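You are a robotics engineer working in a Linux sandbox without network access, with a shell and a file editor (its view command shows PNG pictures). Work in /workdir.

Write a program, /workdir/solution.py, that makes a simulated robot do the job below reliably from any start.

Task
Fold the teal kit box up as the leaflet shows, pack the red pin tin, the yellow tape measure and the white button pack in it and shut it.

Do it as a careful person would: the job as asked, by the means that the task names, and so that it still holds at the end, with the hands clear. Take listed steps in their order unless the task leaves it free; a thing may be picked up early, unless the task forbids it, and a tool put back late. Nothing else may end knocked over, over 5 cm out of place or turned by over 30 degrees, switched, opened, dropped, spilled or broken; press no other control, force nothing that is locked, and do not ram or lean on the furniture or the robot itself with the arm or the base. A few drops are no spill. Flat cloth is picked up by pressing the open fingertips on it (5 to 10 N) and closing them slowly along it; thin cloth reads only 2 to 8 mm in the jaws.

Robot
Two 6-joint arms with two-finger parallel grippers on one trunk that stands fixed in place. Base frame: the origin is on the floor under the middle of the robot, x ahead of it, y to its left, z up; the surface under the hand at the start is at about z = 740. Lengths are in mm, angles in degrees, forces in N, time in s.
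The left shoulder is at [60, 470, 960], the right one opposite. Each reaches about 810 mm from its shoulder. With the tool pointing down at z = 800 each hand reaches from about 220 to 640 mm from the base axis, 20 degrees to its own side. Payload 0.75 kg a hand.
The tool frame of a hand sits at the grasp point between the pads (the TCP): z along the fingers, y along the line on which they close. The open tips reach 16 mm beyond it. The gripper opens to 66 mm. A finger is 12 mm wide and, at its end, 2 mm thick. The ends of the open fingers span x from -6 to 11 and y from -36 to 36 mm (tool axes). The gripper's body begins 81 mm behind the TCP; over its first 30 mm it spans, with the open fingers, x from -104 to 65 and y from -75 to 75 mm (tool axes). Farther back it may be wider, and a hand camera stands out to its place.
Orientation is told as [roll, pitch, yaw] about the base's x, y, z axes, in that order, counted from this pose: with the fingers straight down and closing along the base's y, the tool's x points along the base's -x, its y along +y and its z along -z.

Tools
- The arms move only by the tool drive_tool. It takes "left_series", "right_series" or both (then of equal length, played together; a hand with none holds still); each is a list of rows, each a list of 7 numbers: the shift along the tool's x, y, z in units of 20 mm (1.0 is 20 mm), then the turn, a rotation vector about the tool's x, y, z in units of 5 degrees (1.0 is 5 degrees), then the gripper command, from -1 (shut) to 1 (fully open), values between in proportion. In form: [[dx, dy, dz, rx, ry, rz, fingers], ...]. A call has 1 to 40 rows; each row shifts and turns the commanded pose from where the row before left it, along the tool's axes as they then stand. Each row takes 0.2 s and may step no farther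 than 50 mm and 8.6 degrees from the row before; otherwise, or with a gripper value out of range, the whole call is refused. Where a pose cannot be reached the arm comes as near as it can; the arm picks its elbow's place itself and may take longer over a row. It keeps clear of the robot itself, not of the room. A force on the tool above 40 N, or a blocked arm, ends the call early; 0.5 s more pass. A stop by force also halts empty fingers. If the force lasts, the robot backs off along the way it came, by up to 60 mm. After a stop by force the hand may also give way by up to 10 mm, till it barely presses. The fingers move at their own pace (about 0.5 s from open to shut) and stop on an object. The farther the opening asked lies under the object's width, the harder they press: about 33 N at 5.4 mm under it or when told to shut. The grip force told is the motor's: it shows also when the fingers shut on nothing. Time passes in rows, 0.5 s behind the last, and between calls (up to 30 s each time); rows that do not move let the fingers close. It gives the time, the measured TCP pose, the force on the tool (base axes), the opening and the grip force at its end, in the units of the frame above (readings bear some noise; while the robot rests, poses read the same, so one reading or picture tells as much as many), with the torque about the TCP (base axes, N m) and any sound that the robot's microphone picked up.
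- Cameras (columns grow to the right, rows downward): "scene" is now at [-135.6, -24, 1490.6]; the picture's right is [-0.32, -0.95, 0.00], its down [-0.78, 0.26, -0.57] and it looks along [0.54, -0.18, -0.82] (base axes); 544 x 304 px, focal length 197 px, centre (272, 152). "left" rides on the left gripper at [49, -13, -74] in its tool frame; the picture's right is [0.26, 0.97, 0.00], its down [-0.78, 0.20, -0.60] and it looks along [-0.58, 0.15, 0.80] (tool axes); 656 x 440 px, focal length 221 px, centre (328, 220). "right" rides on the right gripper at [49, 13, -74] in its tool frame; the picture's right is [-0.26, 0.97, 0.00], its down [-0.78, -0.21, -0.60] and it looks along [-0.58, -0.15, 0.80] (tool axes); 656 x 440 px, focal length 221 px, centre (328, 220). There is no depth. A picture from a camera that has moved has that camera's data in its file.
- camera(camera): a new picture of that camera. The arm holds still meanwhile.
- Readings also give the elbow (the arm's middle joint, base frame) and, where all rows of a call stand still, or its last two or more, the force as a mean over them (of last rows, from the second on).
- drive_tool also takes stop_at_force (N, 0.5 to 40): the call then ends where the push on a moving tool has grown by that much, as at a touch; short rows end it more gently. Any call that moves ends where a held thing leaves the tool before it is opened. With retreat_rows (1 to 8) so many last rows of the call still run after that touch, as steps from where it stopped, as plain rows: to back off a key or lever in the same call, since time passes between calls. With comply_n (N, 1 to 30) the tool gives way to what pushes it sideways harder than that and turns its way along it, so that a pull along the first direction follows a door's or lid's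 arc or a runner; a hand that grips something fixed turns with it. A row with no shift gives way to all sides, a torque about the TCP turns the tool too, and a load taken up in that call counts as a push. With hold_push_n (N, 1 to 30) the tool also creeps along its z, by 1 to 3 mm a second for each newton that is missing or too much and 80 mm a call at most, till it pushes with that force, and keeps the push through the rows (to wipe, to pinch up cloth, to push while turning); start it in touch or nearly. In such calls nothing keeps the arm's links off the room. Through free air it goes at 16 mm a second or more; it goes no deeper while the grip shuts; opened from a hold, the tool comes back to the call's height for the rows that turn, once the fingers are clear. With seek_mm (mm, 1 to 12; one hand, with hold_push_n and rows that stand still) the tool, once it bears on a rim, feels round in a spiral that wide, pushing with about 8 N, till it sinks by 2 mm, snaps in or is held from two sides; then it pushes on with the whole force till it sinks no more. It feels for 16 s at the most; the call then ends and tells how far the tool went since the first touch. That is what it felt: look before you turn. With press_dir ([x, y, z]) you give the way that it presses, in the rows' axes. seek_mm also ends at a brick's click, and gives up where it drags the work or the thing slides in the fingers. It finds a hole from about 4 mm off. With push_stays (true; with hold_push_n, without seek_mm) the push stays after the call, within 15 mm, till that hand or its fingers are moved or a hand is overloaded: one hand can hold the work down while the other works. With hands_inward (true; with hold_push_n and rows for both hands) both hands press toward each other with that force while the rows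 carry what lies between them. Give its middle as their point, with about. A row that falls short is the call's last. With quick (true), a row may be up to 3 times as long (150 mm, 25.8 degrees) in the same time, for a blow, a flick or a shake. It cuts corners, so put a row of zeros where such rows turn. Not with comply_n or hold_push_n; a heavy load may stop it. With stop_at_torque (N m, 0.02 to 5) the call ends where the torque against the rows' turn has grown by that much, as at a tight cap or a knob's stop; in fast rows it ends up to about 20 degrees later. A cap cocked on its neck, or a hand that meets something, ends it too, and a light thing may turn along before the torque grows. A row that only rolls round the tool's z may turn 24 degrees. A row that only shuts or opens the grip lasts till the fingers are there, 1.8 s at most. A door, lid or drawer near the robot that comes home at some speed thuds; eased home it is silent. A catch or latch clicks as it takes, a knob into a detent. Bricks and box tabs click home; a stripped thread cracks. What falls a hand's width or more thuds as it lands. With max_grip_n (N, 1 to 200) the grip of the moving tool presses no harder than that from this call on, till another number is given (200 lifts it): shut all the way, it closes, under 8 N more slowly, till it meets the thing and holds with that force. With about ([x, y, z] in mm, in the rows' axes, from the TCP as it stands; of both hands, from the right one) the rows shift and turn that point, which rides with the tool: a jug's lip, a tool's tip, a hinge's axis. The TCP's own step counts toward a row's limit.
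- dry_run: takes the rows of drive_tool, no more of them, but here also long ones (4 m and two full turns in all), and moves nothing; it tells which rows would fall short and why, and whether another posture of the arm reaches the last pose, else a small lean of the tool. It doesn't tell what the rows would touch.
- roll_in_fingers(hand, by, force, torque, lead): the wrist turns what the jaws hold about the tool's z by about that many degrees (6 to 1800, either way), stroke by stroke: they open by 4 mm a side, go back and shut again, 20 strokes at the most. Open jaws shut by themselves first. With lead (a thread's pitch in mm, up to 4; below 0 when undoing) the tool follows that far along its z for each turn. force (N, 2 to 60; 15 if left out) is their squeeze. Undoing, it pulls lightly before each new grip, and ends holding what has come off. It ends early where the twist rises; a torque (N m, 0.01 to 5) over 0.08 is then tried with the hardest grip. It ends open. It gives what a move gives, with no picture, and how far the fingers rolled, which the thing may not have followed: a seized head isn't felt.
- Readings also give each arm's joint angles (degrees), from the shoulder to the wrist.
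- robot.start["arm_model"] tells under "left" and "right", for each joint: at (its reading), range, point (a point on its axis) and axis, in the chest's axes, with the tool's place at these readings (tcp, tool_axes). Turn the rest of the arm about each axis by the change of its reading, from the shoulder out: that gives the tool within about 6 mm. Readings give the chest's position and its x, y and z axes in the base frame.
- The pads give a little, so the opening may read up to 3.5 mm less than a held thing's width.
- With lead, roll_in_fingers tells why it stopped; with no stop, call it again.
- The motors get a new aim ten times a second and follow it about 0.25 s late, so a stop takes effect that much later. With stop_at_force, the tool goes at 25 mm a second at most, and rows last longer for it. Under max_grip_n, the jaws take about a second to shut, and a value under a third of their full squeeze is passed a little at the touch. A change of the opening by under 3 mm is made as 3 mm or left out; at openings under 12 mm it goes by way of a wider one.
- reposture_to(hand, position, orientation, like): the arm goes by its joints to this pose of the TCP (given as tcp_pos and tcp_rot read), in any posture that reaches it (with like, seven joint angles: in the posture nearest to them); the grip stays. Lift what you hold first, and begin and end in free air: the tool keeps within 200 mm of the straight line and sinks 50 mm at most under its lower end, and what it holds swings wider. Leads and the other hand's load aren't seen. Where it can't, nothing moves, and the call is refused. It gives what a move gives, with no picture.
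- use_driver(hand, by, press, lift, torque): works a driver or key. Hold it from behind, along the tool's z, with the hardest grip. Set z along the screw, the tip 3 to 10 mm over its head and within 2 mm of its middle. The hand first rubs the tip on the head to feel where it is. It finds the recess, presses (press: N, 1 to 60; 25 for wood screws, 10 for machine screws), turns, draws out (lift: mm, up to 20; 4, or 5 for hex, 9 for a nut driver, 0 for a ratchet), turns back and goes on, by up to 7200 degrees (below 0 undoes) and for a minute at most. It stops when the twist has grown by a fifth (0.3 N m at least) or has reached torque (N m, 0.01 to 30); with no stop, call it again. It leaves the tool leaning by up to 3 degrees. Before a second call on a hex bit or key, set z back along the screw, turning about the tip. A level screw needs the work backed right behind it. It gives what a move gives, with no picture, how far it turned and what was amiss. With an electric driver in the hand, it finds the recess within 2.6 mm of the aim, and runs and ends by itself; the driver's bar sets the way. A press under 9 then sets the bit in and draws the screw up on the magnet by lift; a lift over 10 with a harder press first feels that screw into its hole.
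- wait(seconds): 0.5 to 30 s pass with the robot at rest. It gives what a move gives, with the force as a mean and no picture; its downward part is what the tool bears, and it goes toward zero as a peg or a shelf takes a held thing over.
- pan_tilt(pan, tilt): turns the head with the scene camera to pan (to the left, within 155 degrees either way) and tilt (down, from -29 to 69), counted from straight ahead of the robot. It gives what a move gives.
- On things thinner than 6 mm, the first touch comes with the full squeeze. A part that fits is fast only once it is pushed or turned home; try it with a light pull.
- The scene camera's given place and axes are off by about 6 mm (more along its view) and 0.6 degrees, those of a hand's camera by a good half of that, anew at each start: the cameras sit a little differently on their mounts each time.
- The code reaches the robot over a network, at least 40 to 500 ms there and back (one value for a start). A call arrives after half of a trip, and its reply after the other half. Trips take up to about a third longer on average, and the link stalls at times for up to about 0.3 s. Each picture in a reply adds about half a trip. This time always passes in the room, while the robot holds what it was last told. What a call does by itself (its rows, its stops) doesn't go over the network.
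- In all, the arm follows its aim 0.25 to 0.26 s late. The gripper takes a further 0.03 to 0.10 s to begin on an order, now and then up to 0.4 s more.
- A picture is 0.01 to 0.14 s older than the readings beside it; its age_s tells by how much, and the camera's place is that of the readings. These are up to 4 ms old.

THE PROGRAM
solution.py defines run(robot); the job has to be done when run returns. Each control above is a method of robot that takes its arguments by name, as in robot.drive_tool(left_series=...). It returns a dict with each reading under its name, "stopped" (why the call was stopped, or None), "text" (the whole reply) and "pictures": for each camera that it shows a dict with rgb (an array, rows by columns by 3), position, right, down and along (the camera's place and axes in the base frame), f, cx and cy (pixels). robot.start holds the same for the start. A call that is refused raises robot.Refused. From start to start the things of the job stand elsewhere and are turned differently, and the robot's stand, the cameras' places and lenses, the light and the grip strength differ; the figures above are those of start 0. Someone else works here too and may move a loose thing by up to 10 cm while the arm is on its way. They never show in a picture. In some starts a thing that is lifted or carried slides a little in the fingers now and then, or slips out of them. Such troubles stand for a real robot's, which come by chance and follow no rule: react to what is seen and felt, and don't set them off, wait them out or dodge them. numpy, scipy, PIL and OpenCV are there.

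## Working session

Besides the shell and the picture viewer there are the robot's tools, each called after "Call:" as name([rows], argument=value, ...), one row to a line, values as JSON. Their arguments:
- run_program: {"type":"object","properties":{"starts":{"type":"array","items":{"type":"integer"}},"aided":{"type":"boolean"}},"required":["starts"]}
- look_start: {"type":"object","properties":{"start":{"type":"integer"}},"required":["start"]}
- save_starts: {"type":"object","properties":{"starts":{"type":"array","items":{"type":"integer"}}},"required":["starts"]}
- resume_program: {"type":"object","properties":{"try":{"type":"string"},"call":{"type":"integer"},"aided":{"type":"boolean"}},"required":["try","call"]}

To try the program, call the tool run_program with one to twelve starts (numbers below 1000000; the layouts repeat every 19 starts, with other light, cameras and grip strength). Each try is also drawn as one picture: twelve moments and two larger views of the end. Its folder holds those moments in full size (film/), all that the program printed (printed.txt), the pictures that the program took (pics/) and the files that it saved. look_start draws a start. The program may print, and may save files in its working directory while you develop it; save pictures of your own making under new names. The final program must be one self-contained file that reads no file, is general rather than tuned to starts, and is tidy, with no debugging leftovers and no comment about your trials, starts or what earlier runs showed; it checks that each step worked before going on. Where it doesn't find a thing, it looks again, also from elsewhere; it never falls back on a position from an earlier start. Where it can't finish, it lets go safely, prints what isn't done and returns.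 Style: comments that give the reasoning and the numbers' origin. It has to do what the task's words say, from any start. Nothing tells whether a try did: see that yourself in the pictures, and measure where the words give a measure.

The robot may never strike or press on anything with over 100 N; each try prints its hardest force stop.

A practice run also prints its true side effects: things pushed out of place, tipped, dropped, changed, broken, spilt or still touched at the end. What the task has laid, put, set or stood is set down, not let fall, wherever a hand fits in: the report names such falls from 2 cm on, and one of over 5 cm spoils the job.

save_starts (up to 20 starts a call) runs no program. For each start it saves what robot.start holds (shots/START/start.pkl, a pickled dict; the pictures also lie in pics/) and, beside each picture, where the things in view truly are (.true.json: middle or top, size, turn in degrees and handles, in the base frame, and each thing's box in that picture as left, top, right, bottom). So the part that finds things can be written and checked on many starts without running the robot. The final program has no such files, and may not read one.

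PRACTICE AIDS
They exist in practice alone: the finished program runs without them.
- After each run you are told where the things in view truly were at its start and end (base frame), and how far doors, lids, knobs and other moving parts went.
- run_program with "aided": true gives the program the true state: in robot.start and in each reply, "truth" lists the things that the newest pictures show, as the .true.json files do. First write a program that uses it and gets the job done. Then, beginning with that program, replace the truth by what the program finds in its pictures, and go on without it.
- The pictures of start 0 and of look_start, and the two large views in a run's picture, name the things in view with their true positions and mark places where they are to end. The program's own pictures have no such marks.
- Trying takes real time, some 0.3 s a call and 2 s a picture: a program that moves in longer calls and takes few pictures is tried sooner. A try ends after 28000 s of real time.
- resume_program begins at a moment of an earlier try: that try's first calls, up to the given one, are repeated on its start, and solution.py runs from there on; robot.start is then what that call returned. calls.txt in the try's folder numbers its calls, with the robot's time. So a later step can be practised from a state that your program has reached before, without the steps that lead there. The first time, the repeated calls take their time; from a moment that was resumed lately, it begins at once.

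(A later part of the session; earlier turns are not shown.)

```bash
cd /workdir/dev; cat src/c_motion.py src/d_room.py
```

```text
# ---------------------------------------------------------------------------------------------
# Moving. Plans are made for the true fingertips; the calibration turns them into joint angles,
# and the command leads those by each joint's sag and friction.
# ---------------------------------------------------------------------------------------------
FULL_OPENING = 66.0
# Motor torque for each degree that a joint is held off its command (N m).
JOINT_STIFFNESS = vec(1.2, 3.9, 3.3, 0.3, 1.8, 0.3)


class Pose:
    """Where the fingertips are to be: their middle, the tool's axes, their opening (mm), and the
    force (N) and moment (N mm) with which they are to bear on what they touch there."""

    def __init__(self, p, R, opening, push=(0, 0, 0), twist=(0, 0, 0)):
        self.p, self.R, self.opening = np.array(p, float), R, opening
        self.push, self.twist = np.array(push, float), np.array(twist, float)

    def but(self, **changes):
        return Pose(**{**vars(self), **changes})

    def shifted(self, by):
        return self.but(p=self.p + by)

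    def free(self, above=0.0):
        return self.but(p=self.p + above * Z, push=0 * Z, twist=0 * Z)

    def placed(self, placing):
        """From the frame of a box to that of the room; for an array of placings, a stack of poses."""
        R = rot(Z, placing[..., 2])
        return Pose(R @ self.p + placing * [1, 1, 0], R @ self.R, self.opening, R @ self.push, R @ self.twist)

    def finger(self, direction):
        """The tip of the finger that lies toward a direction."""
        return self.p + self.R[:, 1] * np.sign(self.R[:, 1] @ direction) * self.opening / 2

    def steps_to(self, other, step):
        """How many rows lead to another pose, at step mm a row (a degree counts as 4 mm)."""
        turn = length(turn_of(other.R @ self.R.T))
        return int(np.ceil(max(length(other.p - self.p), 4 * turn, abs(other.opening - self.opening) / 2,
                               length(other.push - self.push), 1e-6) / step))

    def toward(self, other, share):
        between = {key: value + (vars(other)[key] - value) * share for key, value in vars(self).items()}
        return Pose(**{**between, 'R': turn_by(turn_of(other.R @ self.R.T) * share) @ self.R})


def aim(heading, elevation, spin=0.0):
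    """Tool axes for fingers that point toward a heading and so many degrees below the level. With no
    spin they close level and the hand camera is underneath; with 90 they close in an upright plane."""
    return rot(Z, heading) @ rot(Y, elevation - 90) @ rot(Z, spin) @ FINGERS_DOWN


def inside_range(q):
    """By how many degrees the joint that is nearest to an end of its range stays short of it."""
    return np.minimum(q - JOINT_RANGE[:, 0], JOINT_RANGE[:, 1] - q).min(-1)


class Arm:
    def __init__(self, hand, reply):
        self.hand, self.cal = hand, Calibration(hand)
        # For each joint: its steady lag and its lag by friction (degrees), and how sure these are.
        self.lag = np.column_stack([np.zeros(6), [0.3, 0.65, 0.55, 0.1, 0.15, 0.4]])
        self.doubt = np.tile(np.diag([0.5, 0.2]) ** 2, (6, 1, 1))
        self.read(reply)
        self.restart(reply)

    def read(self, reply):
        self.q = joint_angles(self.hand, *read_pose(reply, self.hand))
        self.opening = reply[self.hand + '_opening']
        self.force = np.array(reply[self.hand + '_contact_force'])

    def restart(self, reply):
        """At the start and after a stop, the robot takes the measured pose as its command."""
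        self.command = read_pose(reply, self.hand)
        self.goal, self.sense, self.ahead = self.pose, np.zeros(6), np.zeros(3)
        self.doubt[:, 0, 0] += 0.3 ** 2

    @property
    def pose(self):
        return Pose(*self.cal.tip(self.q), self.opening)

    def joints(self, pose):
        return self.cal.joints(pose.p, pose.R)

    def reaches(self, pose):
        return inside_range(self.joints(pose)) > 1

    def swing(self, start, end):
        """Poses from one to another, on the way that turns each joint evenly."""
        first, last = self.joints(start), self.joints(end)
        count = max(start.steps_to(end, 30), int(np.abs(last - first).max() / 7) + 1)
        return [Pose(*self.cal.tip(first + (last - first) * t), start.opening + (end.opening - start.opening) * t)
                for t in np.linspace(0, 1, count + 1)]

    def give(self, q, pose):
        """How far the joints yield to the load on the fingertips."""
        p, R, joints = chain(self.hand, q)
        moments = [np.sum(axis * (np.cross(p + R @ TIP - point, pose.push) + pose.twist), -1) for point, axis in joints]
        return np.stack(moments, -1) / 1000 / JOINT_STIFFNESS

    def rows(self, path, quick=False):
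        """The rows of drive_tool for a list of poses. Keeps track of the command that they leave."""
        rows, last = [], self.q
        for pose in path:
            q = self.joints(pose)
            if inside_range(q) < -8.5:
                raise Failed(f'the {self.hand} arm does not reach {np.round(pose.p)}')
            self.sense = np.clip(self.sense + (q - last) / 0.08, -1, 1)
            p, R, _ = chain(self.hand, q + self.lag[:, 0] + self.lag[:, 1] * self.sense + self.give(q, pose))
            shift, turn = (p - self.command[0]) @ self.command[1], turn_of(self.command[1].T @ R)
            # A row may be 50 mm and 8.6 degrees long, a quick one thrice that; the next row makes up for the rest.
            share = min(1, (3 if quick else 1) / max(length(shift) / 49, length(turn) / 8.4, 0.1))
            self.command = (self.command[0] + self.command[1] @ shift * share, self.command[1] @ turn_by(turn * share))
            grip = np.clip(2 * pose.opening / FULL_OPENING - 1, -1, 1)
            rows.append([float(v) for v in (*(shift * share / 20), *(turn * share / 5), grip)])
            self.doubt[:, 0, 0] += 0.04 ** 2 * length(shift) / 10
            self.goal, last = pose, q
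        return rows

    def learn(self, before):
        """After a move through free air, a Kalman filter takes the miss of each joint into its lags."""
        behind = joint_angles(self.hand, *self.command) - self.q
        # More force than the joints' friction can account for means that the air was not free.
        if length(self.force) > 19:
            return
        # With the wrist nearly straight, its two rolls cannot be told apart.
        for j in range(6) if self.q[4] > 20 else (0, 1, 2):
            seen = vec(1, self.sense[j])
            surprise = behind[j] - seen @ self.lag[j]
            slid = (self.q[j] - before[j]) * self.sense[j] > 0.05
            if abs(self.sense[j]) == 1 and (slid or surprise * self.sense[j] > 0):
                gain = self.doubt[j] @ seen / (seen @ self.doubt[j] @ seen + 0.1 ** 2)
                self.lag[j] += gain * np.clip(surprise, -1.5, 1.5)
                self.lag[j, 1] = np.clip(self.lag[j, 1], 0, 1.3)
                self.doubt[j] += np.diag([0.04, 0.015]) ** 2 - np.outer(gain, seen @ self.doubt[j])


class Body:
    """The robot: both arms and the cameras."""

    def __init__(self, robot):
        self.robot, self.reply = robot, robot.start
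        self.arms = {hand: Arm(hand, robot.start) for hand in HANDS}
        self.scene_error = np.zeros(6)
        self.heard, self.looked = '', False

    def play(self, paths, free=False, **options):
        """Runs a list of poses, one for each row, on one or both hands. Tells whether it ran to its end."""
        count, first = max(map(len, paths.values())), 0
        paths = {hand: path + path[-1:] * (count - len(path)) for hand, path in paths.items()}
        while first < count:
            before = {hand: self.arms[hand].q for hand in paths}
            series = {hand + '_series': self.arms[hand].rows(path[first:first + 40], 'quick' in options)
                      for hand, path in paths.items()}
            self.reply = self.robot.drive_tool(**series, **options)
            text = self.reply['text']
            self.heard, self.looked = self.heard + text, False
            for arm in self.arms.values():
                arm.read(self.reply)
            if self.reply['stopped'] or 'approached as far as' in text:
                for hand in paths:
                    self.arms[hand].restart(self.reply)
                # A flap that slides off a finger counts as a lost load; that is no reason to stop.
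                lost = re.search(r'stopped in row (\d+).*left the tool', text)
                if not lost or free:
                    return False
                first += max(int(lost.group(1)) - 2, 1)
                continue
            for hand in paths if free else ():
                self.arms[hand].learn(before[hand])
            first += 40
        return True

    def path(self, hand, poses, step):
        path, last = [], self.arms[hand].goal
        for pose in poses:
            count = last.steps_to(pose, step)
            path += [last.toward(pose, (i + 1) / count) for i in range(count)]
            last = pose
        return path

    def move(self, hand, *poses, step=4.0, **options):
        """Takes a hand through poses at step mm a row, where it may touch things."""
        return self.play({hand: self.path(hand, poses, step)}, **options)

    def follow(self, hand, poses, every=1, limit=(14, 10), step=6.0, **options):
        """Takes a hand through poses under load. The arm is soft, so after every few poses its command is
        set further ahead by a share of what it lacks, up to a limit (mm; sideways, and up or down)."""
        arm = self.arms[hand]
        for first in range(0, len(poses), every):
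            some = poses[first:first + every]
            if not self.move(hand, *[pose.shifted(arm.ahead) for pose in some], step=step, **options):
                return False
            ahead = arm.ahead + 0.65 * (some[-1].p - arm.pose.p)
            arm.ahead = vec(*ahead[:2] * min(1, limit[0] / max(length(ahead[:2]), 1e-6)), np.clip(ahead[2], -limit[1], limit[1]))
        return True

    def fly(self, hand, *poses, step=20.0, within=None):
        """Takes a hand through poses in free air, and then closes in on the last to within so many mm."""
        arm, path = self.arms[hand], self.path(hand, poses, step)
        arm.ahead = np.zeros(3)
        done = self.play({hand: path + path[-1:]}, free=True)
        for _ in range(4):
            if not done or within is None or length(arm.pose.p - poses[-1].p) < within:
                break
            done = self.play({hand: [poses[-1]] * 2}, free=True)
        return done

    def look(self, name):
        picture, self.looked = self.robot.camera(camera=name)['pictures'][name], True
        if name not in HANDS:
            return View(name, picture)
        return View(name, picture, self.arms[name].q, self.arms[name].opening)

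    def camera(self, view):
        return self.arms[view.name].cal.camera(view.q) if view.name in HANDS else moved(view.given, self.scene_error)


# ---------------------------------------------------------------------------------------------
# Keeping clear. The hand is a few blocks in the tool frame, as (x, |y|, distance behind the tips).
# ---------------------------------------------------------------------------------------------
HAND_BLOCKS = np.array([[[-30, -1, 97], [31, 75, 141]],      # the rail of the fingers
                        [[28, -1, 81], [61, 34, 108]],       # the hand camera
                        [[-108, -1, 111], [-28, 23, 158]],   # the housing opposite to it
                        [[-36, -1, 141], [32, 34, 240]]],    # the wrist
                       float)
BLOCK_POINTS = np.array([(x, y, -back) for low, high in HAND_BLOCKS for x in (low[0], high[0])
                         for y in (-high[1], high[1]) for back in (low[2], high[2])])
# The robot stops a hand that, by its own readings, comes nearer to its deck than this x, below this height.
DECK_EDGE, DECK_TOP = 177.0, 885.0
# A margin (mm) that is good enough; more counts for nothing.
AMPLE = 12.0


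def block_gap(points, low, high):
    """The least distance of some points from a block; below 0 if one is inside."""
    beyond = np.maximum(low - points, points - high)
    return (length(np.maximum(beyond, 0)) + np.minimum(beyond.max(-1), 0)).min(-1, initial=np.inf)


def hand_gap(pose, points):
    """How far the nearest of some points is from a hand. A finger is a wedge 51 mm long."""
    local = (points - pose.p) @ pose.R * [1, 1, -1]
    local[:, 1] = np.abs(local[:, 1])
    k = np.clip(local[:, 2:], 0, 51)
    finger = (vec(-4.7, pose.opening / 2, 0) + k * [-0.37, 0.1, 0],
              vec(4.7, pose.opening / 2 + 2.3, 97) + k * [0.41, 0.42, 0])
    return min(block_gap(local, low, high) for low, high in (finger, *HAND_BLOCKS))


def hand_points(pose):
    """The corners of a hand's blocks, and then points on the backs of its fingers."""
    fingers = [(x, s * (pose.opening / 2 + 2.3 + 0.42 * k), -k) for s in (1, -1)
               for x, k in ((-24, 51), (26, 51), (0, 24), (0, 0))]
    return pose.p[..., None, :] + np.vstack([BLOCK_POINTS, fingers]) @ np.swapaxes(pose.R, -1, -2)


def hands_gap(a, b):
    """The margin between two hands; the robot itself keeps them some 15 mm apart."""
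    def outline(pose):
        corners = hand_points(pose)
        blocks = corners[:len(BLOCK_POINTS)].reshape(-1, 8, 1, 3)
        return np.vstack([corners, ((blocks + blocks.transpose(0, 2, 1, 3)) / 2).reshape(-1, 3)])
    return min(hand_gap(a, outline(b)), hand_gap(b, outline(a))) - 18


def box_points(box, without=()):
    """Points along the edges of the box's panels."""
    frames = [(box.frame(name), EDGES[name][0]) for name in PANELS if name not in without]
    return np.vstack([p + points @ R.T for (p, R), points in frames])


def raised(box, without=()):
    points = box_points(box, without)
    return points[points[:, 2] > TABLE + 8]


def clearance(poses, points):
    """The least gap that some poses of a hand leave to some points and, but for the fingers, to the table."""
    return min(min(hand_gap(pose, points), hand_points(pose)[:len(BLOCK_POINTS), 2].min() - TABLE + 5) for pose in poses)


def touching(point, R, push, toward=-Z):
    """The pose in which the shut fingertips bear on a point, with the corner that lies toward a direction."""
    return Pose(point - R[:, 0] * np.clip(8 * toward @ R[:, 0], -1, 1) * 4.7, R, 0, push)


def facing(hand, point):
    """The heading from a hand's shoulder to a point."""
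    return angle_of(*(point - shoulder(hand))[1::-1])


def other(hand):
    return HANDS[hand == 'left']


class Leaflet:
    """It stands on a foot line 420 mm long, is 265 mm high and leans back by 30 degrees."""

    def __init__(self, foot, yaw):
        self.foot, self.R = vec(foot[0], foot[1], TABLE), rot(Z, yaw)

    def gap(self, points, beside=0.0):
        local = (points - self.foot) @ self.R
        local[..., 0] = local[..., 0] * cos(30) - local[..., 2] * sin(30)
        return block_gap(local, vec(0, -210 - beside, -50), vec(400, 210 + beside, 265 + beside)) - 4


class Board:
    """The notions board, 100 by 270 mm, taken as high as the things on it."""

    def __init__(self, centre, yaw):
        self.centre, self.R = vec(centre[0], centre[1], TABLE), rot(Z, yaw)

    def gap(self, points):
        return block_gap((points - self.centre) @ self.R, vec(-50, -135, -50), vec(50, 135, 31))


class Room:
    """The robot among the things on the table: what leaves room, and how a hand gets somewhere."""
    PARK = {'left': Pose((330, 520, 1000), aim(-30, 80), FULL_OPENING),
            'right': Pose((330, -330, 980), aim(50, 75), FULL_OPENING)}

    def __init__(self, body):
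        self.body, self.arms = body, body.arms
        self.box = self.leaflet = self.board = None

    def margin(self, hand, pose, fingers_clear=True):
        """The least margin (mm) that a pose, or each of a stack, leaves to the joints' limits and the furnishings."""
        arm = self.arms[hand]
        q = arm.joints(pose)
        # A joint's degree counts as 3 mm; 4 degrees stay in hand for sag and pressing.
        reach = 3 * (inside_range(q) - 4)
        p, R, joints = chain(hand, q + arm.lag[:, 0] + arm.give(q, pose))
        corners = hand_points(pose)
        both = np.concatenate([corners + 10 * X, hand_points(pose.but(p=p + R @ TIP, R=R))], -2)
        deck = np.maximum(both[..., 0] - DECK_EDGE, both[..., 2] - DECK_TOP).min(-1)
        elbow, wrist = joints[2][0][..., None, :], joints[3][0][..., None, :]
        forearm = wrist + (elbow - wrist) * np.linspace(0, 0.6, 4)[:, None]
        # Only the hand's corners are tested, so the leaflet is taken a little wider and higher than it is.
        return np.min([reach, deck, self.leaflet.gap(corners, 20), self.leaflet.gap(forearm) - 45,
                       self.board.gap(corners[..., :None if fingers_clear else len(BLOCK_POINTS), :])], axis=0)

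    def lying_margin(self, box, placings):
        """The margin that the box itself leaves to the leaflet and the board, at each of some placings."""
        flat = box.placed(0 * Z)
        points = np.vstack([flat.at(*corner, 0, name) for name, panel in PANELS.items()
                            for corner in np.vstack([panel.outline, (panel.outline + np.roll(panel.outline, 1, 0)) / 2])])
        points = points[length(points[:, :2] / [88, 120]) > 1]
        points = points @ np.swapaxes(rot(Z, placings[..., 2]), -1, -2) + (placings * [1, 1, 0])[..., None, :]
        return np.minimum(self.leaflet.gap(points, 5), self.board.gap(points) - 4)

    def route(self, hand, pose):
        """Poses that lead up, over and down to a pose, by the lowest way that is clear."""
        arm, points, neighbour = self.arms[hand], raised(self.box), self.arms[other(hand)].goal
        start, best = arm.goal.free(), None

        def margin(at):
            gap = hands_gap(at, neighbour) if length(at.p - neighbour.p) < 520 else np.inf
            return min(self.margin(hand, at), hand_gap(at, points), gap, hand_points(at)[:, 2].min() - TABLE)

        enough = min(15, margin(start), margin(pose)) - 2
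        for height in (0, 820, 870, 930, 1010, 1080):
            ends = [end.shifted(max(height - end.p[2], 0) * Z) for end in (start, pose)]
            if height and not all(map(arm.reaches, ends)):
                continue
            over = arm.swing(*ends)
            worst = min(map(margin, over + [start.toward(ends[0], 0.5), pose.toward(ends[1], 0.5)]))
            if best is None or worst > best[0]:
                best = (worst, over + [pose])
            if worst >= enough:
                break
        return best[1] if best[0] > min(enough, 0) - 6 else None

    def go(self, hand, pose, within=None):
        """Takes a hand to a pose through free air; the other hand is parked if it bars the way."""
        for _ in range(3):
            route = self.route(hand, pose)
            if route is None and pose is not self.PARK[hand]:
                self.park(other(hand))
                route = self.route(hand, pose)
            if route is None:
                raise Failed(f'there is no clear way for the {hand} hand')
            if self.body.fly(hand, *route, step=32, within=within):
                return
            self.body.move(hand, self.arms[hand].pose.free(25), step=8)
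        raise Failed(f'the {hand} hand was stopped on its way')

    def park(self, hand):
        if length(self.arms[hand].goal.p - self.PARK[hand].p) > 5:
            self.go(hand, self.PARK[hand])

    def press(self, hand, pose):
        """Comes down on a pose from above and takes up its push."""
        self.go(hand, pose.free(10), within=2)
        self.body.move(hand, pose.free(), pose, step=4)

    def let_go(self, hand, rise=25.0):
        """Takes the push off where the hand stands, so that the springy arm does not drag the box."""
        arm = self.arms[hand]
        here = arm.pose.but(opening=arm.goal.opening)
        self.body.move(hand, here.but(push=arm.goal.push / 2), here, here.free(rise), step=6)
```

```bash
cd /workdir/dev; cat src/e_place.py src/f_stroke.py
```

```text
# ---------------------------------------------------------------------------------------------
# Placing the box. The strip between the deck and the leaflet is hardly wider than the blank, so
# before a step the box is slid, if need be, to a place that leaves room for it and for the next.
# ---------------------------------------------------------------------------------------------
# Fingers hold on card about twice as well as card holds on the table (0.8 against 0.4).
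TABLE_FRICTION, SLIDING_PRESS = 0.4, 9.0
PLACINGS = np.stack(np.meshgrid(np.arange(264, 470, 6.0), np.arange(-40, 381, 20.0), np.arange(-35, 26, 5.0)), -1).reshape(-1, 3)


class Way:
    """One way of doing a step: its settings, each hand's key poses in the frame of the box (the first is
    where it hovers and looks), and the gap that these leave to the box and between the hands.
    A step is given as a function that yields its ways for a box, the best liked first."""

    def __init__(self, settings, poses, gap):
        self.settings, self.poses, self.gap = settings, poses, gap
        if len(poses) == 2:
            self.gap = min(gap, *(hands_gap(a, b) for a in poses['left'][1:] for b in poses['right'][1:]))


def handles(hand):
    """The step of pressing on the box to slide it: the left hand on the flat lid, the right on the flat front or the floor."""
    def step(box):
        if hand == 'left':
            places = (200, 150, 245) if box['back'] < 4 else ()
        else:
            places = ((-105, -162) if box['front'] + box['top'] + box['inner'] < 5 else ()) + (-20, 25)
        points = raised(box)
        for elevation in (80, 64, 48):
            for v in places:
                for u in (0, 45, -45):
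                    for heading in (-75, -30) if hand == 'left' else (70,):
                        pose = touching(box.at(u, v, CARD), aim(heading, elevation), -SLIDING_PRESS * Z)
                        yield Way(pose, {hand: [pose]}, clearance([pose], points))
    return step


class Placer(Room):
    def rate(self, step, placings):
        """For each placing of the box, the best margin among a step's ways, and the way that has it."""
        best, chosen = np.full(len(placings), -25.0), np.full(len(placings), None)
        for way in step(self.box.placed(0 * Z)):
            margin = np.full(len(placings), min(way.gap, AMPLE))
            for hand, poses in way.poses.items():
                for pose in poses[::-1]:
                    rivals = margin > best + 1
                    if rivals.any():
                        margin[rivals] = np.minimum(margin[rivals], self.margin(hand, pose.placed(placings[rivals])))
            better = margin > best + 1
            best[better], chosen[better] = margin[better], way
            if np.all(best >= AMPLE - 1):
                break
        return best, chosen

    def choose(self, step):
        margins, ways = self.rate(step, self.box.placing[None])
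        return margins[0], ways[0]

    def best_handle(self, hand, placings):
        """The way for a hand to press on the box that has the best margin at the worst of some placings."""
        best = (-np.inf, None)
        for way in handles(hand)(self.box.placed(0 * Z)):
            margin = min(way.gap, self.margin(hand, way.settings.placed(placings)).min())
            if margin > best[0] + 1:
                best = (margin, way.settings)
            if margin > 8:
                break
        return best

    def slide_path(self, end):
        """Placings that lead from the box's to another, past the leaflet and the board: margin and list."""
        start = self.box.placing
        near = min(start[0], end[0])
        best, allowed = (-np.inf, None), min(*self.lying_margin(self.box, np.array([start, end])), 5) - 2
        for via in (start, vec(near, end[1], start[2]), vec(near, start[1], end[2]), vec(near, *np.maximum(start, end)[1:])):
            path = [start]
            for corner in (via, end):
                count = int(np.ceil(length((corner - path[-1]) * [1, 1, 4]) / 6))
                path += list(np.linspace(path[-1], corner, count + 1)[1:])
            margin = self.lying_margin(self.box, np.array(path)).min() - allowed
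            if margin > best[0]:
                best = (margin, np.array(path))
            if margin >= 0:
                break
        return best

    def best_placing(self, step, later):
        """Where the box should go for a step, with an eye to some later steps."""
        # The table ends 375 mm before the leaflet.
        placings = PLACINGS[PLACINGS[:, 0] >= min(self.box['x'], self.leaflet.foot[0] - 260)]
        lying = self.lying_margin(self.box, placings)
        placings, lying = placings[lying > 0], lying[lying > 0]
        margin = np.minimum(self.rate(step, placings)[0], lying)
        placings, margin = placings[margin > -12], margin[margin > -12]
        for hand in HANDS:
            margin = np.minimum(margin, self.rate(handles(hand), placings)[0] + 6)
        good = margin > margin.max(initial=-12) - 6
        placings, worth = placings[good], margin[good]
        # A mm of margin is worth 25 mm of sliding, and a slide that is saved about 150 mm.
        worth -= length((placings - self.box.placing) * [1, 1, 3]) / 25
        share = np.ones(len(placings))
        for following in later:
            share = np.minimum(share, np.clip((self.rate(following, placings)[0] + 2) / 10, 0, 1))
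            worth += 6 * share
        best = (-np.inf, None)
        for i in np.argsort(-worth)[:60]:
            if worth[i] <= best[0]:
                break
            ends = np.array([self.box.placing, placings[i]])
            lack = min(0, self.slide_path(placings[i])[0], *(self.best_handle(hand, ends)[0] for hand in HANDS))
            if worth[i] + 3 * lack > best[0] and lack > -8:
                best = (worth[i] + 3 * lack, placings[i])
        return best[1]

    def slide(self, placing):
        """Both hands press on the box and take it to a placing."""
        body, arms, placings = self.body, self.arms, self.slide_path(placing)[1]
        paths = {hand: list(map(self.best_handle(hand, placings)[1].placed, placings)) for hand in HANDS}
        for hand, path in paths.items():
            self.go(hand, path[0].free(70))
        self.observe(*HANDS)
        if length(self.box.placing - placings[0]) > 6:
            return
        for hand, path in paths.items():
            body.fly(hand, path[0].free(10), within=2)
        body.play({hand: body.path(hand, [path[0].free(), path[0]], 3) for hand, path in paths.items()})
        body.play({hand: [b.but(push=b.push + (b.p - a.p) / max(length(b.p - a.p), 2) * TABLE_FRICTION * SLIDING_PRESS)
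                          for a, b in zip(path, path[1:])] for hand, path in paths.items()})
        # The arms are soft, so they are led on by what they still lack.
        for _ in range(3):
            lack = {hand: (paths[hand][-1].p - arms[hand].pose.p) * [1, 1, 0] for hand in HANDS}
            if max(map(length, lack.values())) < 2.5:
                break
            body.play({hand: body.path(hand, [arms[hand].goal.shifted(lack[hand])], 3) for hand in HANDS})
        ends = {hand: paths[hand][-1].but(p=arms[hand].pose.p) for hand in HANDS}
        body.play({hand: body.path(hand, [end, end.free(), end.free(15)], 5) + body.path(hand, [end.free(70)], 20)[-3:]
                   for hand, end in ends.items()})
        self.box = self.box.placed(placing)
        self.observe(*HANDS)

    def get_ready(self, step, later=()):
        """Makes room for a step, takes the hands to where they hover for it, and looks at the box from
        there, since it may have been moved meanwhile. Gives the settings of the best way to do the step."""
        slides = 0
        for _ in range(10):
            margin, way = self.choose(step)
            if margin < -min(4 * slides, 9) and slides < 5:
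                placing, slides = self.best_placing(step, later), slides + 1
                if placing is not None and length(placing - self.box.placing) > 4:
                    self.slide(placing)
                continue
            if margin < -10:
                break
            hovers = {hand: poses[0].placed(self.box.placing) for hand, poses in way.poses.items()}
            away = [hand for hand, pose in hovers.items() if self.arms[hand].goal.steps_to(pose, 45) > 1]
            if not away and self.body.looked:
                return way.settings
            for hand in HANDS:
                if hand not in hovers or hand in away and len(hovers) == 2 and hands_gap(self.arms[hand].goal, hovers[other(hand)]) < 10:
                    self.park(hand)
            for hand in away:
                self.go(hand, hovers[hand])
            self.observe(*hovers)
        raise Failed('there is no room on the table for the next step')


# ---------------------------------------------------------------------------------------------
# Folding a flap with one hand. One fingertip pins the card just inside the crease, the other takes
# the flap's edge, and the hand leans over about the first; so the blank is not pushed about.
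# ---------------------------------------------------------------------------------------------
# A crease that was bent to an angle springs back to SET_SHARE of what lay beyond SET_FROM degrees.
SET_SHARE, SET_FROM = 0.6, 14.0
# A crease's spring (N mm for each degree and each mm of its length).
CREASE_STIFFNESS = 0.047
# At a greater lean the rail of the fingers would come down on the card.
MOST_LEAN = 50.0
# Under this angle a flap's rim sticks to the finger that presses on it (friction 0.7); above, it slides.
STICKING = 33.0
# A fingertip sinks into what it presses on by 1 mm for 17 N. With the outer tip so much lower than the inner
# one (mm), it bears two thirds of the load, and so reaches down to the very bottom of a flat flap's rim.
DIP = 3.5
# For each flap: where along its crease it may be taken, the heading of a hand that closes across it, and its span.
GRIPS = {'far': ((0, 55, -55), -90, 51), 'near': ((0, 55, -55), -90, 51),
         'far wing': ((-205, -240), -90, 43), 'near wing': ((205, 240), -90, 43), 'tuck': ((0, 40, -40), 0, 44)}


def set_after(bend):
    return SET_SHARE * (bend - SET_FROM)


def crease_moment(name, now, bend):
    """What it takes (N mm) to bend a crease that rests at one angle to another."""
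    panel = PANELS[name]
    return CREASE_STIFFNESS * np.ptp(panel.outline @ panel.axis[:2]) * max(bend - max(now, set_after(bend)), 0)


class Stroke:
    """One stroke on a flap, at a place along its crease."""

    def __init__(self, box, name, along):
        panel, (_, heading, self.span) = PANELS[name], GRIPS[name]
        self.name, self.set = name, max(box[name], 0.0)
        self.outward, self.axis = box.R @ panel.outward, box.R @ panel.axis
        self.crease = box.at(*(panel.crease + along * panel.axis)[:2], CARD)
        self.upright = aim(box['yaw'] + heading, 90)
        if self.set < STICKING:
            # The open jaws have to span the inner tip's inset and the flap, with some mm to spare.
            self.inset = min(62 - self.span * cos(self.set), 15)
            self.opening = self.inset + self.span * cos(self.set) + 3.5
        else:
            # The outer tip has to come down beyond the flap's edge, which is less sure when it is raised.
            beyond = self.span * cos(self.set) + 4 + 4 * sin(self.set)
            self.inset = min(FULL_OPENING - beyond, 42)
            self.opening = min(self.inset + beyond + 1, FULL_OPENING)
        # A new crease takes 4 N at the rim, and a fingertip holds on a rim with 0.3 of the squeeze.
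        self.squeeze = np.interp(self.set, [2, 10], [VARIANT['G'], 8])
        self.lean = np.interp(self.inset, [26, 42], [MOST_LEAN, 42])
        self.hover = self.pose(-3, self.opening, 0).but(opening=FULL_OPENING).free(80)

    def pose(self, lean, opening, press, bend=0.0, drag=0.0, outer=0.0):
        """The inner tip is on the card, and the hand drags away from the flap with so many N. The outer tip
        bears a share of the press."""
        turn = rot(self.axis, lean)
        half = turn @ self.outward * opening / 2
        # As the flap leans over, the outer tip's push passes ever nearer to the inner tip.
        moment = crease_moment(self.name, self.set, bend) * np.clip(1 + self.inset * cos(bend) / 40, 0, 1)
        return Pose(self.crease - self.inset * self.outward + half, turn @ self.upright, opening,
                    -press * Z - drag * self.outward, np.cross(half, press * Z) * (1 - 2 * outer) + self.axis * moment)

    def pinned_at(self, pose):
        """Takes the crease to lie by the inner tip of a pose; the blank moves with that tip."""
        self.crease = self.crease + (pose.finger(-self.outward) + self.inset * self.outward - self.crease) * [1, 1, 0]

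    def opening_for(self, lean, bend):
        """The opening at which the outer finger holds the flap at an angle, by its face or else by its tip."""
        crease = vec(self.inset * cos(lean) - CARD / 2 * sin(lean), -self.inset * sin(lean) - CARD / 2 * cos(lean))
        along = vec(cos(bend - lean), sin(bend - lean))
        root = crease + CARD / 2 * vec(along[1], -along[0])
        edge = root + self.span * along
        tip = root + along * min(self.span, -root[1] / max(along[1], 0.01))
        return max(edge[0] - 0.1 * edge[1], tip[0])

    def holding(self, lean, bend, press, drag=0.0, under=0.0, outer=0.0):
        """The jaws hold the flap at an angle, and are asked for so many mm less than that takes."""
        opening = self.opening_for(lean, bend)
        return self.pose(lean, opening, press, bend, drag, outer).but(opening=opening - under)

    def carried(self, lean):
        """The flap's angle at a lean, while its edge sticks to the finger where it was caught."""
        sine = (self.span * sin(self.set) + self.inset * sin(lean)) / self.span
        return max(self.set, lean + min(np.degrees(np.arcsin(min(sine, 1))), 60))


def strokes_on(name):
    """The step of folding a flap: the strokes that it takes from here on, at any place along the crease."""
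    def step(box):
        points = raised(box, [part for part, panel in PANELS.items() if name in (part, panel.parent)])
        for hand in HANDS if name in ('far', 'near') else ('left',):
            for along in GRIPS[name][0]:
                now, last = Stroke(box, name, along), Stroke(box.but({name: max(box[name], 70)}), name, along)
                poses = [now.hover, now.pose(-3, now.opening, 20, outer=0.5), now.holding(now.lean, now.carried(now.lean), 16),
                         last.holding(last.lean, 140, 14)]
                yield Way((hand, along), {hand: poses}, clearance(poses, points))
    return step


class Folder(Placer):
    def set_astride(self, hand, stroke):
        """Sets the fingertips down on both sides of a flat flap. Gives the lean and the press, or None if it is stopped."""
        body, arm = self.body, self.arms[hand]
        lean, press = -np.degrees(DIP / stroke.opening), 13
        for again in (False, True, True):
            if not body.move(hand, stroke.pose(lean, stroke.opening, press, outer=0.6), step=4):
                return None
            # The force that is read includes the joints' friction, and must stay well under the robot's stop at 40 N.
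            press = np.clip(press + 28 - length(arm.force), 12, 22)
            lack = DIP - (arm.pose.finger(-stroke.outward) - arm.pose.finger(stroke.outward))[2]
            if again and abs(lack) < 0.4:
                break
            lean -= np.clip(1.3 * lack, -1.2, 1.2)
        return lean, press

    def catch_rim(self, hand, stroke):
        """The inner tip pulls the rim against the outer finger. Gives the press that it then has, or None if that fails."""
        body, arm = self.body, self.arms[hand]
        if stroke.set > 8:
            press = 13
            body.move(hand, stroke.pose(0, stroke.opening, press), step=4)
            catch = [stroke.holding(0, stroke.set, press, 2, under) for under in (-2, 0, 2, 5, 8, 11, 11, 11)]
        else:
            astride = self.set_astride(hand, stroke)
            if astride is None:
                return None
            lean, press = astride
            catch = [stroke.holding(lean + more, stroke.set, press, 3, under, outer) for more, under, outer in
                     ((0.6, 0, 0.3), (0.6, 3, 0.3), (0, 3, 0.6), (0, 6, 0.6), (0, 13, 0.6), (0.7, 13, 0.4), (1.5, 13, 0.15), (2.2, 13, 0), (3, 13, 0))]
        if not body.play({hand: catch}, max_grip_n=stroke.squeeze) or body.reply[hand + '_gripper_force'] < 2:
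            return None
        stroke.inset = np.clip(stroke.inset + arm.opening + 1 - stroke.opening_for(0, stroke.set), 3, 22)
        stroke.pinned_at(arm.pose)
        return press

    def lean_over(self, hand, stroke, press):
        """The jaws squeeze the rim so hard that friction lifts it as the hand leans; hardest and slowest till a new crease
        has given, at about 20 degrees. Gives the lean that is reached and whether the rim came along."""
        stages = [(stroke.squeeze, np.arange(2, 28, 2.5)), (7, (30, 35, 40, 45, 50))]
        for squeeze, leans in stages if stroke.set < 8 else [(stroke.squeeze, (2, 6, 11, 16, 21, 26, 32, 38, 44, 50))]:
            path = [stroke.holding(a, stroke.carried(a), press - max(a - 25, 0) / 5, 3, 8) for a in leans]
            if not self.body.play({hand: path}, max_grip_n=squeeze) or self.body.reply[hand + '_gripper_force'] < 1.5:
                return leans[-1], False
        return leans[-1], True

    def lift(self, name, hand, along):
        """Raises a flap from the table. Each lean leaves it higher, so the next catches its rim further up on the finger."""
        body, arm, stroke = self.body, self.arms[hand], Stroke(self.box, name, along)
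        start = stroke.pose(-3, stroke.opening, 0)
        body.fly(hand, start.free(10 + stroke.span * sin(stroke.set)), within=1.8)
        body.move(hand, start, step=4)
        press = self.catch_rim(hand, stroke)
        if press:
            lean, caught = self.lean_over(hand, stroke, press)
            # A leaning fingertip bites into the card. So it stays where it is till the hand is upright again.
            stroke.pinned_at(arm.pose)
            body.move(hand, stroke.pose(lean * 0.6, arm.opening + 3 * caught, 6), stroke.pose(0, arm.opening + 9 * caught, 3), step=20)
            if caught:
                self.box = self.box.but({name: set_after(stroke.carried(lean))})
        here = arm.pose.but(opening=arm.goal.opening)
        body.move(hand, here, here.free(8), here.but(opening=FULL_OPENING).free(16), step=6)
        body.fly(hand, stroke.hover)
        self.observe(hand)

    def stroke(self, name, hand, along, bend, squeeze, press):
        """Takes a flap that stands steeply enough to slide on the finger, and bends it far over."""
        body, stroke = self.body, Stroke(self.box, name, along)
        lean, reached, start = stroke.lean, stroke.carried(stroke.lean), stroke.pose(-2, stroke.opening, 0)
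        body.fly(hand, start.free(stroke.span * sin(stroke.set) + 12), within=1.5)
        body.fly(hand, start.free(10), step=10, within=2.5)
        body.move(hand, start, stroke.pose(0, stroke.opening, 16), step=4)
        path = [stroke.holding(a, stroke.carried(a), 16 - a / 25) for a in np.linspace(0, lean, 11)]
        body.move(hand, *path, step=16, max_grip_n=18)
        folding = [stroke.holding(lean, a, np.interp(a, [125, 160], [14, press])) for a in np.arange(bend, min(reached, bend - 1), -6)[::-1]]
        body.play({hand: body.path(hand, folding, 10) + folding[-1:] * 3}, max_grip_n=squeeze)
        wide = np.minimum(stroke.opening_for(lean, reached) + vec(0, 6, 14), FULL_OPENING)
        body.move(hand, stroke.pose(lean, wide[0], 5), stroke.pose(lean - 22, wide[1], 6), stroke.pose(lean - 32, wide[2], 0),
                  stroke.pose(8, stroke.opening, 0).free(8), step=12)
        body.fly(hand, stroke.hover)
        self.box = self.box.but({name: max(stroke.set, min(set_after(bend), 85))})
        self.observe(hand)

    def lift_flap(self, name, later):
        for _ in range(14):
            if self.box[name] >= STICKING:
                return
            self.lift(name, *self.get_ready(strokes_on(name), later))
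        if self.box[name] < STICKING:
            raise Failed(f'the {name} flap does not come off the table')

    def fold(self, name, wanted, enough, bend, squeeze, press, later):
        """Strokes a flap till it rests at the wanted angle; a lesser one is enough once it gains no more."""
        gain = np.inf
        for _ in range(5):
            self.lift_flap(name, later)
            before = self.box[name]
            if before >= wanted or before >= enough and gain < 2.5:
                return
            self.stroke(name, *self.get_ready(strokes_on(name), later), bend, squeeze, press)
            gain = self.box[name] - before
        if self.box[name] < enough:
            raise Failed(f'the {name} flap does not stay folded')
```

```bash
cd /workdir/dev; cat src/g_tray.py
```

```text
# ---------------------------------------------------------------------------------------------
# The ears and the front wall: one hand holds the floor down while the other folds.
# ---------------------------------------------------------------------------------------------
EARS = ('far back ear', 'near back ear', 'far front ear', 'near front ear')
# An ear that was bent so far rests at about 77 degrees, and the wall pushes it the rest of the way.
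EAR_BEND = {'front': 155.0, 'back': 143.0}
# The slope of the hand that goes under the front flap; at a lesser one its rail would meet the things on the board.
WEDGE, FLATTEST = 48.0, 33.0
# The top of the front wall is bent so far beforehand; a little further, the flap would meet the hand that holds the wall.
TOP_BEND = 118.0


def holding(box, hand, v, elevation, push, spin=0):
    """A hand that comes along the blank from its own side and presses on the middle line of the floor."""
    return touching(box.at(0, v, CARD), aim(box['yaw'] - 90 * SIDE[hand], elevation, spin), box.R @ push)


def ear_bend(name):
    return EAR_BEND[name.split()[1]]


def ear_hands(name):
    """The hand that pushes an ear, and the one that holds the floor."""
    return HANDS if 'back' in name else HANDS[::-1]


def ear_poses(box, name, angles, elevation):
    """The open hand straddles an ear's end, and the tip of its outer finger takes the ear round. It pushes
    low down and far out: a push at the rim would fold the side, on which the ear hangs, instead."""
    panel, lever, poses = PANELS[name], 47.0, []
    s, t = np.sign(panel.outline[0])
    for angle in angles:
        bent = box.but({name: angle, panel.parent: np.interp(angle, [30, 90], [box[panel.parent], 87])})
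        R = aim(box['yaw'] - 90 * t + s * t * np.interp(angle, [60, 135], [0, 35]), elevation)
        finger, upper = R[:, 1] * np.sign(R[:, 1] @ box.R[:, 0] * s), R[:, 0] * np.sign(R[2, 0])
        tip = bent.at(s * np.interp(angle, [0, 60, 140], [107, 113, 102]), t * (EAR_CREASE + lever), 0, name) - 4.7 * upper
        opening = np.interp(angle, [15, 90], [40, 16])
        push = bent.inward(name) * crease_moment(name, box[name], angle) / lever - Z * np.interp(angle, [60, 100], [0, 2])
        poses.append(Pose(tip - finger * opening / 2, R, opening, push))
    return poses


def ear_step(name):
    def step(box):
        pusher, holder = ear_hands(name)
        # Planned for upright sides, also while they still lie flat.
        box = box.but({side: max(box[side], 80) for side in ('far', 'near')})
        points = raised(box, [name, PANELS[name].parent])
        for elevation in (55, 63):
            poses = ear_poses(box, name, (min(box[name], 60) - 15, 60, 100, ear_bend(name)), elevation)
            for steep in (50, 62):
                hold = holding(box, holder, 45 * SIDE[holder], steep, -17 * Z)
                yield Way((elevation, hold), {pusher: [poses[0].free(65), *poses], holder: [hold.free(70), hold]},
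                          min(clearance(poses, points), clearance([hold], raised(box))) + 6)
    return step


def front_angle(box):
    return box['front'] + box['top'] + box['inner']


def on_flap(box, elevation, finger, tip, opening, push):
    """The right hand comes along the blank and closes in its direction. The tip of its upper finger (1) or
    of its lower one (-1) is at a point."""
    R = aim(box['yaw'] + 90, elevation, -90)
    half = R[:, 1] * np.sign(R[:, 1] @ box.R[:, 1]) * finger * opening / 2
    return Pose(tip - half, R, opening, push, np.cross(half, push))


def bent_front(box, front, top, inner):
    return box.but(front=front, top=top, inner=inner)


def front_view(box):
    """Where the right hand waits and looks while it works on the front."""
    return Pose(box.at(0, -175, 125), aim(box['yaw'] + 90, 58, -90), FULL_OPENING)


def floor_hold(box):
    """The left hand holding the floor down. It leans toward the front, against the push that the other hand gives."""
    return holding(box, 'left', 60, 44, vec(0, -1.5, -18))


def with_ears(box):
    """The box as it will be once its sides and ears are folded."""
    return box.but({side: max(box[side], 80) for side in ('far', 'near')}).but({ear: max(box[ear], 70) for ear in EARS})


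def wall_hold(box):
    """The left hand reaching through between the ears, and holding the front wall flat on the table."""
    return holding(box, 'left', -102, 46, vec(0, -1.5, -20))


def wedge_pose(box):
    """The lower fingertip of the right hand under the rim of the front flap, as that lies while the front wall is flat."""
    rim = box.but(front=0).at(0, INNER_END, 0, 'inner')
    tip = rim + 12 * box.R[:, 1] + Z * (max(rim[2] - 16, TABLE + 2.5) - rim[2])
    return on_flap(box, WEDGE, -1, tip, 36, 0 * Z)


def raising_pose(box, front, top, force):
    """The lower fingertip pushing on the inner wall. Of the creases that are free, the one farthest away gives."""
    bent = bent_front(box, front, top, box['inner'] + 2 * force)
    return on_flap(box, WEDGE, -1, bent.at(0, INNER_END + 13, 0, 'inner'), 36, force * bent.inward('inner'))


def creasing_pose(box, top, force):
    """The shut right hand pushing the flap over, beside the left hand's fingers."""
    bent = bent_front(box, 0, top, box['inner'] + 2 * force)
    return touching(bent.at(-36, INNER_CREASE - 27, 0, 'inner'), aim(box['yaw'] + 90, 42, -90), force * bent.inward('inner'), Z)


def crease_step(box):
    box = with_ears(box)
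    floor, wall, wedge = floor_hold(box), wall_hold(box), wedge_pose(box)
    right = [front_view(box), wedge.shifted(-26 * Y), raising_pose(box, 0, 66, 3), creasing_pose(box, TOP_BEND, 4)]
    for elevation in (80, 65):
        for side, s in (('far', 1), ('near', -1)):
            pinch = Pose(box.at(s * (HALF_WIDTH + 28), 0, CARD / 2, side), aim(box['yaw'] - 90, elevation), 28)
            way = Way(pinch, {'left': [pinch.free(70), floor, wall], 'right': right},
                      min(clearance([pinch], raised(box, [side])), clearance([floor], raised(box))) + 6)
            way.poses['left'].append(pinch)
            yield way


def rolling_pose(box, front, top, inner, radius, push, lean):
    """The upper fingertip on the inner wall, so many mm from its crease, and the lower one on the front wall. The fingers'
    faces part by 6 degrees each, so the hand goes beyond the upright to lay the lower one flat on the wall."""
    bent, V = bent_front(box, front, top, inner), box.R[:, 1]
    tip, wall = bent.at(0, INNER_CREASE - radius, 0, 'inner'), bent.inward('front')
    across = tip - bent.at(0, -HALF_DEPTH - 36, 0, 'front')
    elevation = np.clip(angle_of(across @ V, across[2]), FLATTEST, 95)
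    opening = across @ wall / ((sin(elevation) * V + cos(elevation) * Z) @ wall)
    pose = on_flap(box, elevation, 1, tip, np.clip(opening, 9, FULL_OPENING), box.R @ vec(0, *push))
    return pose.but(R=pose.R @ rot(Y, -lean))


def standing_pose(box, front, force):
    """The lower finger under the top of the front wall; the flap passes between the open jaws."""
    bent, slope = box.but(front=front), max(front, FLATTEST + 5)
    corner = bent.at(0, TOP_CREASE, 0, 'front')
    tip = corner + box.R @ vec(0, cos(slope), -sin(slope)) * min(12, (corner[2] - TABLE - 2) / sin(slope))
    return on_flap(box, np.interp(front, [55, 85], [FLATTEST + 5, FLATTEST]), -1, tip, FULL_OPENING, force * bent.inward('front'))


def rolling_poses(box, lean):
    """The jaws roll the top and the inner wall over the ears. The front wall has to stand first: an inner wall that
    came down on the ears before would drag them inward and then jam on them. For the same reason the flap is let up
    once, after it has pushed the ears level. In the end the upper tip is at the wall's very rim, since the tabs rub
    hard on the floor before they reach their slots."""
    bend = box['top'] + box['inner']
    rolling = [rolling_pose(box, front, top, inner, radius, (2, -down), lean) for front, top, inner, radius, down in (
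        (86, 58, 2, 27, 0.3), (88, 70, 3, 31, 1), (89, 82, 4, 34, 2), (90, 90, 7, 36, 4), (88, 68, 3, 35, 0), (89, 84, 5, 37, 2),
        (90, 90, 16, 38, 6), (90, 86, 36, 39, 6), (90, 86, 52, 40, 5), (90, 88, 62, 43, 6), (90, 90, 65, 46, 7))
        if top + inner > bend + 3 or inner > 50]
    standing = [standing_pose(box, front, 2.6) for front in np.linspace(box['front'], 88, 5)]
    return [standing[0].free().shifted(-75 * standing[0].R[:, 2]), standing[0].free(), *standing[1:], *rolling]


def roll_step(box):
    box = with_ears(box)
    if box['top'] + box['inner'] < 45:
        box = bent_front(box, 10, 55, 0)
    hold, points = floor_hold(box), raised(bent_front(box, 90, 90, 90), ['front', 'top', 'inner', *EARS])
    for lean in (0, 8, 16, 22):
        poses = rolling_poses(box, lean)
        yield Way(lean, {'left': [hold.free(70), hold], 'right': [front_view(box), poses[1], poses[5], poses[-4], poses[-1]]},
                  min(clearance([hold], raised(box)), clearance(poses[-1:], points)) + 6)


def on_ridge(box, push):
    """The right hand lying on the top of the front wall, which a fingertip would slip off."""
    R = aim(box['yaw'] + 90, FLATTEST)
    return Pose(box.at(0, -72, WALL + CARD + 0.5) + 14 * R[:, 2] + 10.4 * R[:, 0] * np.sign(R[2, 0]), R, 0, box.R @ vec(0, *push))


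class Tray(Folder):
    def push_ear(self, name, elevation, hold):
        body, box, (pusher, holder) = self.body, self.box, ear_hands(name)
        poses = ear_poses(box, name, np.linspace(box[name] - 15, ear_bend(name), 25), elevation)
        self.press(holder, hold.placed(box.placing))
        body.fly(pusher, poses[0], step=12, within=2)
        body.follow(pusher, poses[1:], every=4, limit=(12, 10))
        # The way back stays low, so that the finger does not lift the ear and tip the side.
        low = self.arms[pusher].goal.p[2]
        back = [pose.free(low - pose.p[2]) for pose in ear_poses(box, name, np.linspace(ear_bend(name), 50, 6), elevation)]
        body.move(pusher, *back, back[-1].free(30), step=10)
        body.fly(pusher, back[-1].free(85))
        self.let_go(holder)
        self.box = box.but({name: set_after(ear_bend(name))})
        self.observe(pusher, holder)

    def fold_ear(self, name, later):
        for _ in range(4):
            if self.box[name] > 60:
                return
            self.push_ear(name, *self.get_ready(ear_step(name), later))
        if self.box[name] < 50:
            raise Failed(f'the {name} does not stay folded')

    def get_under_front(self, pinch):
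        """The flat flap offers no hold. So the left hand tips the blank up by a side, and the right puts a finger under it."""
        body, box, V = self.body, self.box, self.box.R[:, 1]
        wedge, pinch = wedge_pose(box), pinch.placed(box.placing)
        body.fly('right', wedge.shifted(-34 * V).free(30), wedge.shifted(-26 * V), within=2)
        if box.at(0, INNER_END, 0, 'inner')[2] > TABLE + 16:
            body.fly('right', wedge, step=8, within=2.5)
            return
        shut = pinch.but(opening=0)
        body.fly('left', pinch.free(32), pinch, step=12)
        body.play({'left': [shut] * 6}, max_grip_n=12)
        body.move('left', shut.free(42), step=10)
        body.fly('right', wedge, step=8, within=2.5)
        body.move('left', shut.free(3), pinch.free(3), pinch.free(4), pinch.free(50), step=8)

    def crease_front(self, pinch):
        """Breaks the front wall's crease, and bends the first crease of its top far over. Of the top's two creases, the one
        that has been bent further stays the softer. It has to be the first: a top that lags leaves the tabs too high."""
        body, box, V = self.body, self.box, self.box.R[:, 1]
        self.get_under_front(pinch)
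        if box['front'] < 8:
            self.press('left', floor_hold(box))
            body.follow('right', [raising_pose(box, a, box['top'] + 4, 1.6) for a in np.linspace(8, 56, 6)], every=3, limit=(5, 6), step=8)
            body.move('right', raising_pose(box, 35, box['top'], 0), raising_pose(box, 15, box['top'], 0), wedge_pose(box), step=14)
            self.let_go('left', 45)
        wall = wall_hold(box)
        body.fly('left', wall.free(70), wall.free(22), within=2)
        body.move('left', wall.free(), wall, step=4)
        body.follow('right', [raising_pose(box, 0, a, 3) for a in np.linspace(box['top'] + 8, 66, 6)], every=3, limit=(5, 6), step=7)
        back = [raising_pose(box, 0, a, 0) for a in (50, 34)]
        clear = creasing_pose(box, 36, 0).shifted(-32 * V)
        body.move('right', *back, back[-1].shifted(-30 * V), clear, clear, step=12)
        body.follow('right', [creasing_pose(box, a, 4) for a in np.linspace(50, TOP_BEND, 8)], every=2, limit=(10, 8), step=8)
        body.move('right', *[creasing_pose(box, a, 0) for a in (100, 75, 55)], creasing_pose(box, 55, 0).shifted(-25 * V), step=12)
        self.box = bent_front(box, 10, 55, box['inner'])

    def roll_front(self, lean):
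        body, arm, V, poses = self.body, self.arms['right'], self.box.R[:, 1], rolling_poses(self.box, lean)
        body.fly('right', poses[0], step=16, within=2.5)
        body.fly('right', poses[1].shifted(-14 * poses[1].R[:, 2]), step=10, within=2)
        rolled = body.follow('right', poses[1:], limit=(6, 9), step=6, max_grip_n=20)
        for _ in range(3):
            if rolled and arm.pose.p[2] > poses[-1].p[2] + 1.5:
                rolled = body.follow('right', poses[-1:] * 2, limit=(6, 12))
        if rolled:
            # The jaws shut about the outer finger, with hardly a push downward, which would only add to the tabs' friction.
            here = poses[-1].but(p=arm.pose.p, push=2 * V - 3 * Z)
            shut = here.shifted((9 - arm.opening) / 2 * V).but(opening=0)
            body.play({'right': [here] * 3 + [here.toward(shut, share) for share in np.linspace(0.1, 1, 10)] + [shut] * 2}, max_grip_n=200)
        closed = arm.opening < 12
        arm.ahead, here = np.zeros(3), arm.pose.but(opening=arm.goal.opening)
        body.move('right', here, here.but(opening=20), here.but(opening=44), step=6)
        body.move('right', here.but(opening=56).free(65), step=10)
        self.box = bent_front(self.box, 90, 76, 103) if closed else bent_front(self.box, 52, 55, 40)

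    def press_ridge(self):
        """The tabs stand over their slots, and a push on the wall's top sends them home."""
        body, ridge = self.body, on_ridge(self.box, (0, 0))
        body.fly('right', ridge.free(30), ridge.free(10), within=2)
        for down in (8, 17, 24):
            if down < 20 or 'click' not in body.heard:
                body.move('right', on_ridge(self.box, (2, -down)), step=4)
        self.let_go('right')
        self.box = bent_front(self.box, 90, 90, 90)

    def lock_front(self):
        body, done = self.body, []
        body.heard = ''
        while 'click' not in body.heard or front_angle(self.box) < 255:
            stage = 'crease' if self.box['top'] + self.box['inner'] < 45 else 'roll'
            if done.count(stage) > VARIANT['tries']:
                raise Failed('the front wall does not lock')
            done.append(stage)
            if stage == 'crease':
                self.crease_front(self.get_ready(crease_step, [roll_step]))
            else:
                lean = self.get_ready(roll_step)
                self.press('left', floor_hold(self.box))
                if front_angle(self.box) < 255 or done.count(stage) % 2 == 0:
                    self.roll_front(lean)
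                    body.fly('right', front_view(self.box))
                    self.observe('right')
                if front_angle(self.box) >= 255:
                    self.press_ridge()
            body.fly('right', front_view(self.box))
            self.let_go('left', 70)
            self.observe(*HANDS)
```

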